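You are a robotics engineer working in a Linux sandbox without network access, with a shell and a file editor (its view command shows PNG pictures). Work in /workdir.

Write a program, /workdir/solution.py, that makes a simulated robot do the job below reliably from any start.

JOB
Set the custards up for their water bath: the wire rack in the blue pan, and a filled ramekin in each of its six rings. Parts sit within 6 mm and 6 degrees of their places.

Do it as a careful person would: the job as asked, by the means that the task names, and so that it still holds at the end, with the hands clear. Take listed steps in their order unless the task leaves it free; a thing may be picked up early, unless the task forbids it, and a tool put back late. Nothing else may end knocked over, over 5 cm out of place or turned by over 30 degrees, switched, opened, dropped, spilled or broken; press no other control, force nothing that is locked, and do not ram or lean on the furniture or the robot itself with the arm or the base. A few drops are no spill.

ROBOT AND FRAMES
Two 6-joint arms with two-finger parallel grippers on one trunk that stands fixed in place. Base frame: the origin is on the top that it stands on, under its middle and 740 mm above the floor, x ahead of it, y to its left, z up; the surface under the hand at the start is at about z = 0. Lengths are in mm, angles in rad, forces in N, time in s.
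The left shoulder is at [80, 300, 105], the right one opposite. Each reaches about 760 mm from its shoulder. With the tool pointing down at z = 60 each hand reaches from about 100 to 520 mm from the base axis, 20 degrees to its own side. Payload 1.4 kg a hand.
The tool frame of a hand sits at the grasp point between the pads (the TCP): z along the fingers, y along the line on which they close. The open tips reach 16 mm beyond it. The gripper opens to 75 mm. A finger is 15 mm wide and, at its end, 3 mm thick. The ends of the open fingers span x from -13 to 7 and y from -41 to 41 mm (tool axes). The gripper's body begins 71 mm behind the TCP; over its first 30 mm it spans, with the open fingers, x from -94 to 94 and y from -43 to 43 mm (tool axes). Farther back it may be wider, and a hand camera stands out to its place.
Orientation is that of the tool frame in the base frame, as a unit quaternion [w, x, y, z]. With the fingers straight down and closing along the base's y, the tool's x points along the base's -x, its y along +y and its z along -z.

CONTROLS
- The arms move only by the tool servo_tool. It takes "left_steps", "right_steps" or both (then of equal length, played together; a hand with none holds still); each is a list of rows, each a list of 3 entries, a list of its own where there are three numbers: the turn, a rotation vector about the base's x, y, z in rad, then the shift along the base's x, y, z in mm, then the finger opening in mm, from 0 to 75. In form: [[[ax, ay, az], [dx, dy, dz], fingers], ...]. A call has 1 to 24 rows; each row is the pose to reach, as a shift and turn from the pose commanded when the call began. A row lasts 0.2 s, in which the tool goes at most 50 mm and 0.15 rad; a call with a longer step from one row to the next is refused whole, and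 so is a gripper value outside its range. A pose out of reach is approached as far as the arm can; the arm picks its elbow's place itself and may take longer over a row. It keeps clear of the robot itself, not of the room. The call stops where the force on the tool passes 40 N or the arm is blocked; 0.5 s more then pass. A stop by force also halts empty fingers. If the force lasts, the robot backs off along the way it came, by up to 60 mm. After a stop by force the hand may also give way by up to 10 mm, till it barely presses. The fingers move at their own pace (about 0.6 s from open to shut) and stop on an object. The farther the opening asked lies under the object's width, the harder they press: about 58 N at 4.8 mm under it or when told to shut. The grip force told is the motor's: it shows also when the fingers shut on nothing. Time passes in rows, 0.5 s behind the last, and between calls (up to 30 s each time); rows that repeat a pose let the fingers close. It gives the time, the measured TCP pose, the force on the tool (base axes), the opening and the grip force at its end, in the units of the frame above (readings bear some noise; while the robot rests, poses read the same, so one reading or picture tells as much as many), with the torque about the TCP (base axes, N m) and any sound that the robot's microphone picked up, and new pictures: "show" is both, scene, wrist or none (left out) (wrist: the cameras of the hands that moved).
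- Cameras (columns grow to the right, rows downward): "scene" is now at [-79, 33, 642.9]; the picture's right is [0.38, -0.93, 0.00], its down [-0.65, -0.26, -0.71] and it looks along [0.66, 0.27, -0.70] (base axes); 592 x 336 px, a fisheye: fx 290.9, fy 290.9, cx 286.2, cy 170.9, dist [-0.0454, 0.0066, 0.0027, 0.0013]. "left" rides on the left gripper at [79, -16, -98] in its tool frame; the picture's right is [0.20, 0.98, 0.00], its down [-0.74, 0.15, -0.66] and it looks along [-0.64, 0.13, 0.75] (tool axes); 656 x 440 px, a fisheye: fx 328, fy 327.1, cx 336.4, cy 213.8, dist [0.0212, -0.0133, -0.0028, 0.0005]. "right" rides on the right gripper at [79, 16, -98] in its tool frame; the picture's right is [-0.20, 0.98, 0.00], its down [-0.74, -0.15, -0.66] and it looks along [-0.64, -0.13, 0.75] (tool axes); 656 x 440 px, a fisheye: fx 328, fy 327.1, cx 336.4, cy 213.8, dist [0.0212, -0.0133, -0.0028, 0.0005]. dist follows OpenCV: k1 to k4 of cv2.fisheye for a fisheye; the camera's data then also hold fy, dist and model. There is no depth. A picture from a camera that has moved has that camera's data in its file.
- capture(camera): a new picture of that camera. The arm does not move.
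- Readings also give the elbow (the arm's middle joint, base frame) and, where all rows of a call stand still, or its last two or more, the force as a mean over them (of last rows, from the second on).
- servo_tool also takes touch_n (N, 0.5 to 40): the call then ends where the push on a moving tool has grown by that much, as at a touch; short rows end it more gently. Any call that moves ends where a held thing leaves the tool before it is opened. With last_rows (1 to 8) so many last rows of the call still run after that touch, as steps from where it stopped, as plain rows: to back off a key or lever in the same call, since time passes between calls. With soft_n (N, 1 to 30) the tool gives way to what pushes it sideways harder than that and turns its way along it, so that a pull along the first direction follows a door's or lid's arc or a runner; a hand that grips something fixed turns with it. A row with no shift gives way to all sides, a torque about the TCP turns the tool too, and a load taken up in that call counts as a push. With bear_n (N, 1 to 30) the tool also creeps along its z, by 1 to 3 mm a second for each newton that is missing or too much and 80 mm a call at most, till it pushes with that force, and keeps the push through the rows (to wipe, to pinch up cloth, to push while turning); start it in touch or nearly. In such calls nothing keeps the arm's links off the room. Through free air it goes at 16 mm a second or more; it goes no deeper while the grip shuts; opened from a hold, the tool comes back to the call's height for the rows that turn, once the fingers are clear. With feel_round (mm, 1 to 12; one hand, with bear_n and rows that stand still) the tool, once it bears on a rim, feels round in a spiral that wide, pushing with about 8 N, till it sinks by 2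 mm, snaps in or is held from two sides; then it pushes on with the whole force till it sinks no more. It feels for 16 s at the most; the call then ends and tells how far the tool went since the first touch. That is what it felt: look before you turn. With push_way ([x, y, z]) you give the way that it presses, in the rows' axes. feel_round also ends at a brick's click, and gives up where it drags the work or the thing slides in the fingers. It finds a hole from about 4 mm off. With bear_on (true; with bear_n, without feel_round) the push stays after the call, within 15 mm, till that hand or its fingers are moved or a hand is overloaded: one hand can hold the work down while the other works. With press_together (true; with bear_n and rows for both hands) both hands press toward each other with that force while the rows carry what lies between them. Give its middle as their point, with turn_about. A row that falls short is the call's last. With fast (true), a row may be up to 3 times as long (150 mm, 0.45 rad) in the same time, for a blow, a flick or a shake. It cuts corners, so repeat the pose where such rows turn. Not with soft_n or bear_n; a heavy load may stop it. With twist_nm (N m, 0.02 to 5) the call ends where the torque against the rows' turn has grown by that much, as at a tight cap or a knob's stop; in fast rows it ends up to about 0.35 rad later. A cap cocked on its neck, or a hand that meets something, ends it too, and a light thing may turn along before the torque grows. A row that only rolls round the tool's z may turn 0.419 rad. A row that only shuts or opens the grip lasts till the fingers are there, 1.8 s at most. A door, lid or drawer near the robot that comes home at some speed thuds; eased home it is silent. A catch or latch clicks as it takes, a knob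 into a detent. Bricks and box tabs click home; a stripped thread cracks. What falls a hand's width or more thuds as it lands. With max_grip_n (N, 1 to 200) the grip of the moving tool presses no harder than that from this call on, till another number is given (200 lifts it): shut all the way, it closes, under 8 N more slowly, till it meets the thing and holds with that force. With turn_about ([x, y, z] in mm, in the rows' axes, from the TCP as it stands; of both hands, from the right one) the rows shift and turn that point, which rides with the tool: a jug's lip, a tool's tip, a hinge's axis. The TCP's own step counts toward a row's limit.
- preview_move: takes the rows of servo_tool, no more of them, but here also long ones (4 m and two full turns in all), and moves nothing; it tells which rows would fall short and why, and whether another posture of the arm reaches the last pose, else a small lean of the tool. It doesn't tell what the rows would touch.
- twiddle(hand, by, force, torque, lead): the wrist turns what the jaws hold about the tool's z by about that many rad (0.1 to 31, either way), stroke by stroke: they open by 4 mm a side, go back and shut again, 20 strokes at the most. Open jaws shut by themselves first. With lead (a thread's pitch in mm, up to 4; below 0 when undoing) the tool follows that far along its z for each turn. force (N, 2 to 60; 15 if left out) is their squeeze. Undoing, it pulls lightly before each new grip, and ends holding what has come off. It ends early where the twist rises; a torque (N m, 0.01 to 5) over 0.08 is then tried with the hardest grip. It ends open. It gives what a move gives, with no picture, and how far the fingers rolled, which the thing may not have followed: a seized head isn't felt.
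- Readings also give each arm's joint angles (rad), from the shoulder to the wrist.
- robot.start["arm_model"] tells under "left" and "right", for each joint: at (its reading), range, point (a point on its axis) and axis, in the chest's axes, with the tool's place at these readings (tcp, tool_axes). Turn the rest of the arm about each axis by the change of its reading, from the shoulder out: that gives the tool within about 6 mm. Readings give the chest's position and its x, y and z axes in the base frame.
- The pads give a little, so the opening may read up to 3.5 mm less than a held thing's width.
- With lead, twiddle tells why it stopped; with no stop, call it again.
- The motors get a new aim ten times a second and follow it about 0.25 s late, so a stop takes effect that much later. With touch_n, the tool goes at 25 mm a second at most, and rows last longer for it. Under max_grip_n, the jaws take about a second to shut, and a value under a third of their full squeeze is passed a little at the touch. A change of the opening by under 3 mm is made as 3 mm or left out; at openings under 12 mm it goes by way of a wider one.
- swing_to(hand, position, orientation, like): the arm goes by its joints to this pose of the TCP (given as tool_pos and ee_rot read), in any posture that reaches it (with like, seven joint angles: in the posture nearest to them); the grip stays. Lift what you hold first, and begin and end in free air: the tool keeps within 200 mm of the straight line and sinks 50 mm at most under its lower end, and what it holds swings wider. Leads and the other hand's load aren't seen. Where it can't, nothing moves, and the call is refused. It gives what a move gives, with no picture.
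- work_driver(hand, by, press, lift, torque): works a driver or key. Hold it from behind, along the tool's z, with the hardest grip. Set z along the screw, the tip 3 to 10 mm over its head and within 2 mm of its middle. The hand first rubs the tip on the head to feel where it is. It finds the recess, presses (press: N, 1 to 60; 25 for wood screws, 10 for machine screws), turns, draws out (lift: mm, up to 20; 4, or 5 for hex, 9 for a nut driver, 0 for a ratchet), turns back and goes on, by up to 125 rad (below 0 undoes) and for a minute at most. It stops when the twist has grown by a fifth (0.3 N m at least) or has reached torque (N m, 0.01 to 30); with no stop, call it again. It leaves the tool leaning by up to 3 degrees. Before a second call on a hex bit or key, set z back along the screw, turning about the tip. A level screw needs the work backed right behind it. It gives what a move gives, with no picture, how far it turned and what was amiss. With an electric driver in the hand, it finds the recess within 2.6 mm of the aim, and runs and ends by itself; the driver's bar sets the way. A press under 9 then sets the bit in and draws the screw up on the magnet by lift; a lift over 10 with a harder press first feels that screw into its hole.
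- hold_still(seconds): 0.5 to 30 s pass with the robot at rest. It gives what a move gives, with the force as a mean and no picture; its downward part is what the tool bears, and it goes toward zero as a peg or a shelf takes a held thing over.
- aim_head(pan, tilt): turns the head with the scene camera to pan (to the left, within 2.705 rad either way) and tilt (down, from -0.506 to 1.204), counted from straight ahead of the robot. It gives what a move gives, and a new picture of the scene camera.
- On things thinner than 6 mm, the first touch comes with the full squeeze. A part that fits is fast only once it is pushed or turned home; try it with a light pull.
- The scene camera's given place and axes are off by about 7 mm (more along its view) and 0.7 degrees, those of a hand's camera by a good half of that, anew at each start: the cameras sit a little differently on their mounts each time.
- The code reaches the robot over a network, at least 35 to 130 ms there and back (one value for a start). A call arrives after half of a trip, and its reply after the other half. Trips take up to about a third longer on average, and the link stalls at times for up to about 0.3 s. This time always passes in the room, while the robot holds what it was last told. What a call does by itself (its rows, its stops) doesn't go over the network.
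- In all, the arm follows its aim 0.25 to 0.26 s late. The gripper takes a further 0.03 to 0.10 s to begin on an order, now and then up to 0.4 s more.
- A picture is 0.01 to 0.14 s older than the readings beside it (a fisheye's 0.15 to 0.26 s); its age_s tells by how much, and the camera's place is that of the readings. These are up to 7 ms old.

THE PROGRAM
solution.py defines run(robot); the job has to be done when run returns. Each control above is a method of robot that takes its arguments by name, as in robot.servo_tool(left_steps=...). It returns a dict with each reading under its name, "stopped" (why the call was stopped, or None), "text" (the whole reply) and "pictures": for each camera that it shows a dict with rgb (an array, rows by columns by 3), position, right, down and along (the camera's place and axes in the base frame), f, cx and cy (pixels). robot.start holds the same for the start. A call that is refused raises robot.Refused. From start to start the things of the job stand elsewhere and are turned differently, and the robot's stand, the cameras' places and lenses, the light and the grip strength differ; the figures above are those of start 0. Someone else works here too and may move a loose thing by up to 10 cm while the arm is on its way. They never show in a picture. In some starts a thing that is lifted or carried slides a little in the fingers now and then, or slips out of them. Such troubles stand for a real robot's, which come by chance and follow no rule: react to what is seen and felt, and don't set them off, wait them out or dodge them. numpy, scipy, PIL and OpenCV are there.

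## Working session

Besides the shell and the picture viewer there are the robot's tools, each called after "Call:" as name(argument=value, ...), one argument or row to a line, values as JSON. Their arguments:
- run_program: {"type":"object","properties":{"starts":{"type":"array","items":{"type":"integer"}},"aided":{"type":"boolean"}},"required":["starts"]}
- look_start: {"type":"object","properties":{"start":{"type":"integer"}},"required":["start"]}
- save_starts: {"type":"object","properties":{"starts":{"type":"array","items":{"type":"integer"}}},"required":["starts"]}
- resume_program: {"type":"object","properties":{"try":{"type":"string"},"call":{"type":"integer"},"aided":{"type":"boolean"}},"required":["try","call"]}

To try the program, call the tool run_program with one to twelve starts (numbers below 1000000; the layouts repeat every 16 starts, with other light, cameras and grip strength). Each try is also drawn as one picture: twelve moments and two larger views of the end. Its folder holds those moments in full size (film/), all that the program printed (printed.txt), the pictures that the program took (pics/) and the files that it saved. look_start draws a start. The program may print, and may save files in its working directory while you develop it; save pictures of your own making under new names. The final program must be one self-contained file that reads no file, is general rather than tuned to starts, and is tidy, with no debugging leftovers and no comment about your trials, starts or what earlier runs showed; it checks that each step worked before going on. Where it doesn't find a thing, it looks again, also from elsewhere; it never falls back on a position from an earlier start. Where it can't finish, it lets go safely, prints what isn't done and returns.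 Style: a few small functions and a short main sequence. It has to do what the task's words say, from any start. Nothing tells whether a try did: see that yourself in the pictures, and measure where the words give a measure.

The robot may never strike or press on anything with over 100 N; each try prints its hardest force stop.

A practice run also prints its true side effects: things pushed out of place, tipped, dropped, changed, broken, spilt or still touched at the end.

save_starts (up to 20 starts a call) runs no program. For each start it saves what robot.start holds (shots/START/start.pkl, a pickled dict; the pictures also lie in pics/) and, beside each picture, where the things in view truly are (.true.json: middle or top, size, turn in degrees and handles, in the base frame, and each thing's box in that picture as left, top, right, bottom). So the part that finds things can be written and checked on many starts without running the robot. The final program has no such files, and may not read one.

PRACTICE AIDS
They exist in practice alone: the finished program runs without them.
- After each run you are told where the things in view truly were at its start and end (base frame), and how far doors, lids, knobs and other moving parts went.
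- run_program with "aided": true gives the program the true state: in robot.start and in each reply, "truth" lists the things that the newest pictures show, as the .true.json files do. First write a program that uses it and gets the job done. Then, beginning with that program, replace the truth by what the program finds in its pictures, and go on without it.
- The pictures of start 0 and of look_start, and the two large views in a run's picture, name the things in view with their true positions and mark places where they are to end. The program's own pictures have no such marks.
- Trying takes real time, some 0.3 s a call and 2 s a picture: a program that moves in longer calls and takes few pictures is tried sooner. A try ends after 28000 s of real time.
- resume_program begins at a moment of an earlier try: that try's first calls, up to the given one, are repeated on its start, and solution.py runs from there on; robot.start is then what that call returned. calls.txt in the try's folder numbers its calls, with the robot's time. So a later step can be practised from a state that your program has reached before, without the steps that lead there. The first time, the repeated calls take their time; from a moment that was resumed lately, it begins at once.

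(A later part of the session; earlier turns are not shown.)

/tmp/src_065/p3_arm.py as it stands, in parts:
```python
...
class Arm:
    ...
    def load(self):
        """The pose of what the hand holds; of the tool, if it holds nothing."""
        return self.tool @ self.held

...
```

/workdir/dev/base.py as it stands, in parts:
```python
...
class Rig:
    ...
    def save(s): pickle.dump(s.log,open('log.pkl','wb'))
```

```bash
cd /workdir/runs/066_start50014; ls pics/*.png | sed 's/pics.//' | tr '\n' ' '; echo; ls film; python3 - <<'E'
import json,glob,re
for f in sorted(glob.glob('pics/*_right.json')):
    d=json.load(open(f)); print(f, [round(v) for v in d['position']])
E
```

```text
000_left.png 000_right.png 000_scene.png 007_scene.png 010_left.png 014_left.png 018_left.png 022_left.png 026_left.png 030_left.png 035_left.png 040_left.png 043_left.png 050_left.png 056_left.png 060_left.png 063_left.png 071_left.png 088_left.png 092_left.png 096_left.png 099_left.png 103_left.png 105_scene.png 109_left.png 112_left.png 116_left.png 119_left.png 123_left.png 126_left.png 130_left.png 135_left.png 139_left.png 145_left.png 150_left.png 155_left.png 158_left.png 163_left.png 168_left.png 183_left.png 187_left.png 189_scene.png 192_left.png 196_left.png 199_left.png 202_left.png 206_left.png 210_right.png 214_right.png 217_right.png 220_right.png 226_right.png 229_right.png 236_right.png 241_right.png 245_right.png 248_right.png 261_left.png 267_left.png 270_left.png 275_left.png 279_left.png 283_left.png 286_left.png 289_left.png 294_left.png 309_left.png 312_left.png 314_scene.png 317_left.png 320_left.png 323_left.png 327_left.png 331_right.png 336_right.png 339_right.png 344_right.png 349_right.png 353_right.png 356_right.png 369_left.png 376_left.png 379_left.png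 386_left.png 389_scene.png 392_right.png 398_right.png 401_right.png 408_right.png 412_right.png 416_right.png 419_right.png 431_left.png 438_left.png 441_left.png 446_left.png 451_left.png 455_left.png 459_left.png 463_left.png 467_left.png 482_left.png 485_left.png 487_scene.png 490_left.png 495_left.png 498_left.png 503_left.png 507_left.png 512_left.png 515_left.png 519_left.png 522_left.png 535_left.png 538_left.png 540_scene.png 543_right.png 548_right.png 551_right.png 556_right.png 560_right.png 564_right.png 567_right.png 580_left.png 585_left.png 588_left.png 593_left.png 597_left.png 601_left.png 604_left.png 608_left.png 611_left.png 625_left.png 628_left.png 630_scene.png 633_right.png 638_right.png 641_right.png 648_left.png 650_scene.png 653_right.png 659_right.png 665_left.png 667_scene.png 670_right.png 675_right.png 678_right.png 685_right.png 689_right.png 693_right.png 696_right.png 709_left.png 715_left.png 718_left.png 723_left.png 727_left.png 730_left.png 734_left.png 738_left.png 741_left.png 755_left.png 758_left.png 761_left.png 764_left.png 767_left.png 770_left.png 773_left.png 
00_0s.png
01_54s.png
02_89s.png
03_146s.png
04_205s.png
05_307s.png
06_424s.png
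07_585s.png
08_684s.png
09_822s.png
10_944s.png
11_1121s.png
pics/000_right.json [323, -281, 221]
pics/210_right.json [314, 36, 188]
pics/214_right.json [283, 52, 196]
pics/217_right.json [260, 65, 198]
pics/220_right.json [282, -109, 240]
pics/226_right.json [324, -135, 177]
pics/229_right.json [329, -132, 142]
pics/236_right.json [328, -132, 155]
pics/241_right.json [259, -189, 219]
pics/245_right.json [158, -96, 216]
pics/248_right.json [160, -92, 158]
pics/331_right.json [178, -241, 234]
pics/336_right.json [216, -269, 186]
pics/339_right.json [220, -272, 150]
pics/344_right.json [215, -271, 163]
pics/349_right.json [216, -277, 220]
pics/353_right.json [159, -93, 216]
pics/356_right.json [157, -94, 160]
pics/392_right.json [392, -195, 227]
pics/398_right.json [465, -178, 159]
pics/401_right.json [464, -172, 127]
pics/408_right.json [453, -176, 141]
pics/412_right.json [294, -177, 181]
pics/416_right.json [104, -7, 174]
pics/419_right.json [101, -6, 115]
pics/543_right.json [309, -222, 239]
pics/548_right.json [343, -251, 187]
pics/551_right.json [344, -251, 148]
pics/556_right.json [342, -256, 162]
pics/560_right.json [255, -284, 184]
pics/564_right.json [160, -93, 180]
pics/567_right.json [158, -94, 158]
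pics/633_right.json [406, -131, 211]
pics/638_right.json [474, -78, 146]
pics/641_right.json [490, -72, 112]
pics/653_right.json [410, -130, 208]
pics/659_right.json [471, -80, 140]
pics/670_right.json [408, -133, 210]
pics/675_right.json [474, -78, 138]
pics/678_right.json [490, -73, 123]
pics/685_right.json [476, -80, 127]
pics/689_right.json [313, -223, 166]
pics/693_right.json [145, -110, 157]
pics/696_right.json [149, -105, 141]
```

```bash
cd /workdir/runs/066_start50014; python3 - <<'E'
from PIL import Image, ImageDraw
names=['376_left','379_left','386_left','389_scene','633_right','638_right','641_right','650_scene','653_right','659_right','667_scene','678_right']
W,H=480,322
m=Image.new('RGB',(W*4,H*3))
for k,n in enumerate(names):
    im=Image.open(f'pics/{n}.png').convert('RGB').resize((W,H)); ImageDraw.Draw(im).text((5,5),n,fill=(255,255,0)); m.paste(im,(k%4*W,k//4*H))
m.save('/tmp/m50014.png')
E
```

```text
(no output)
```

View /tmp/m50014.png

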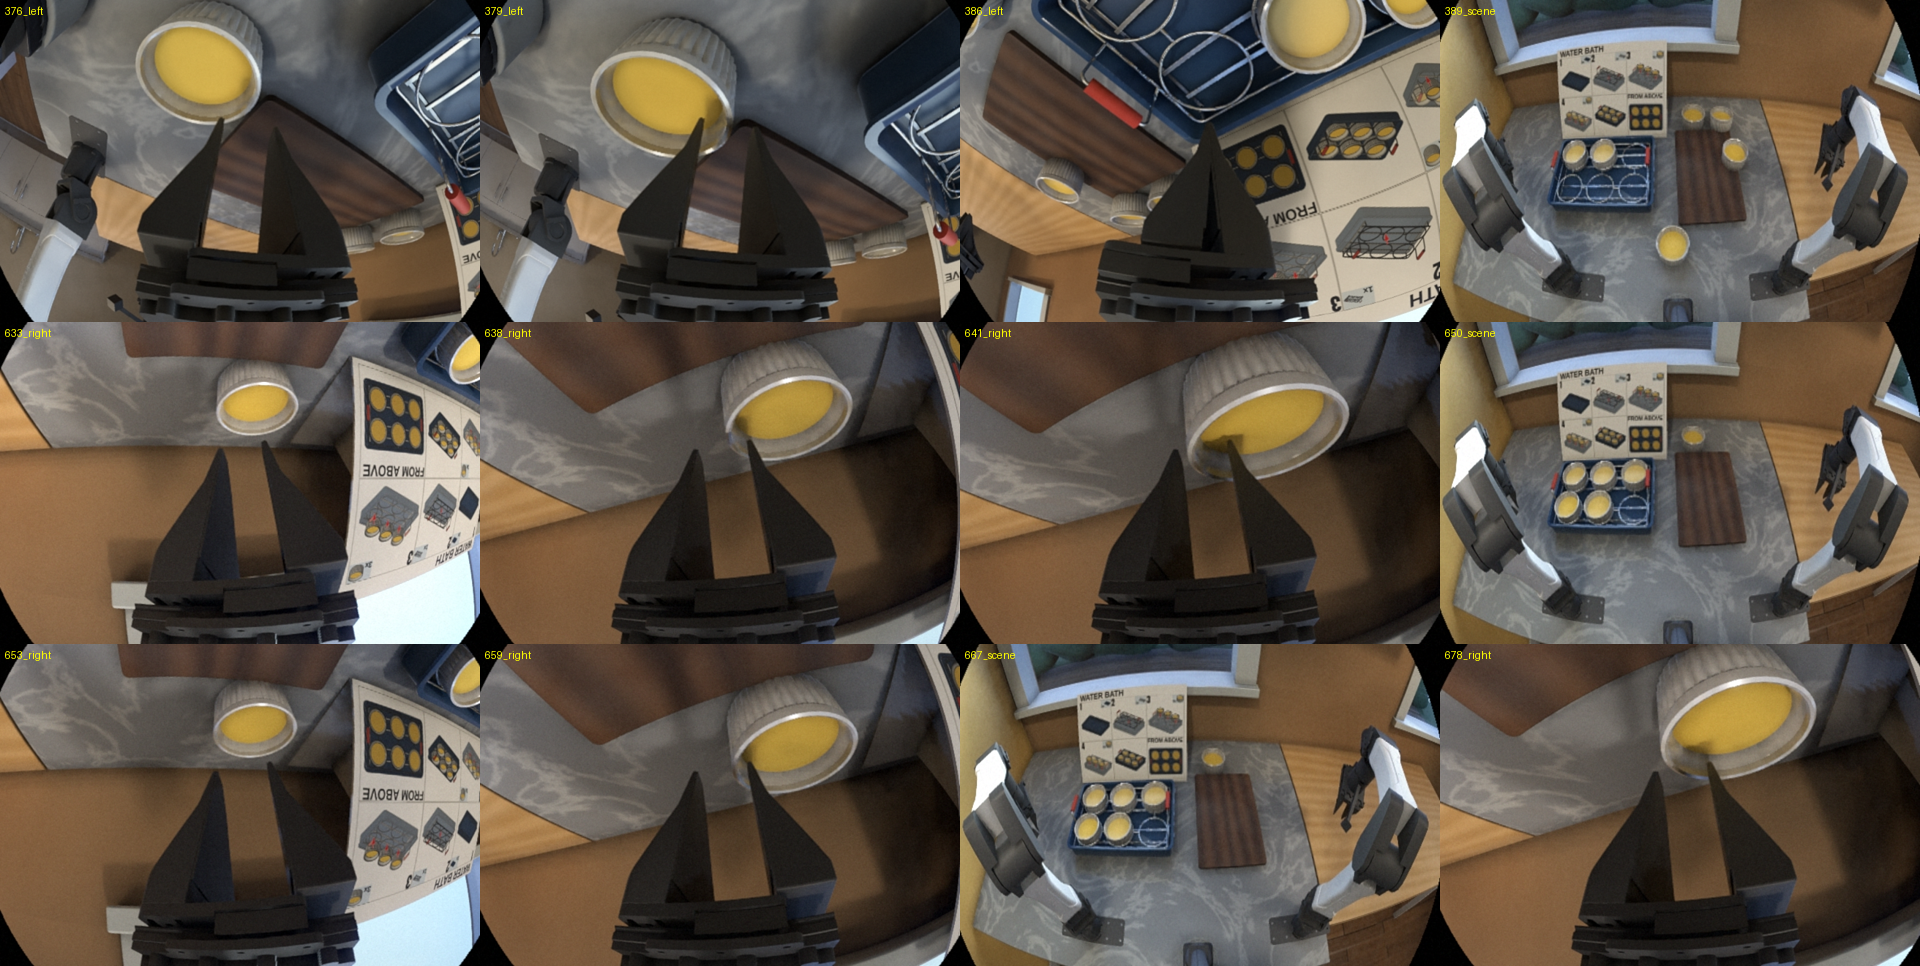

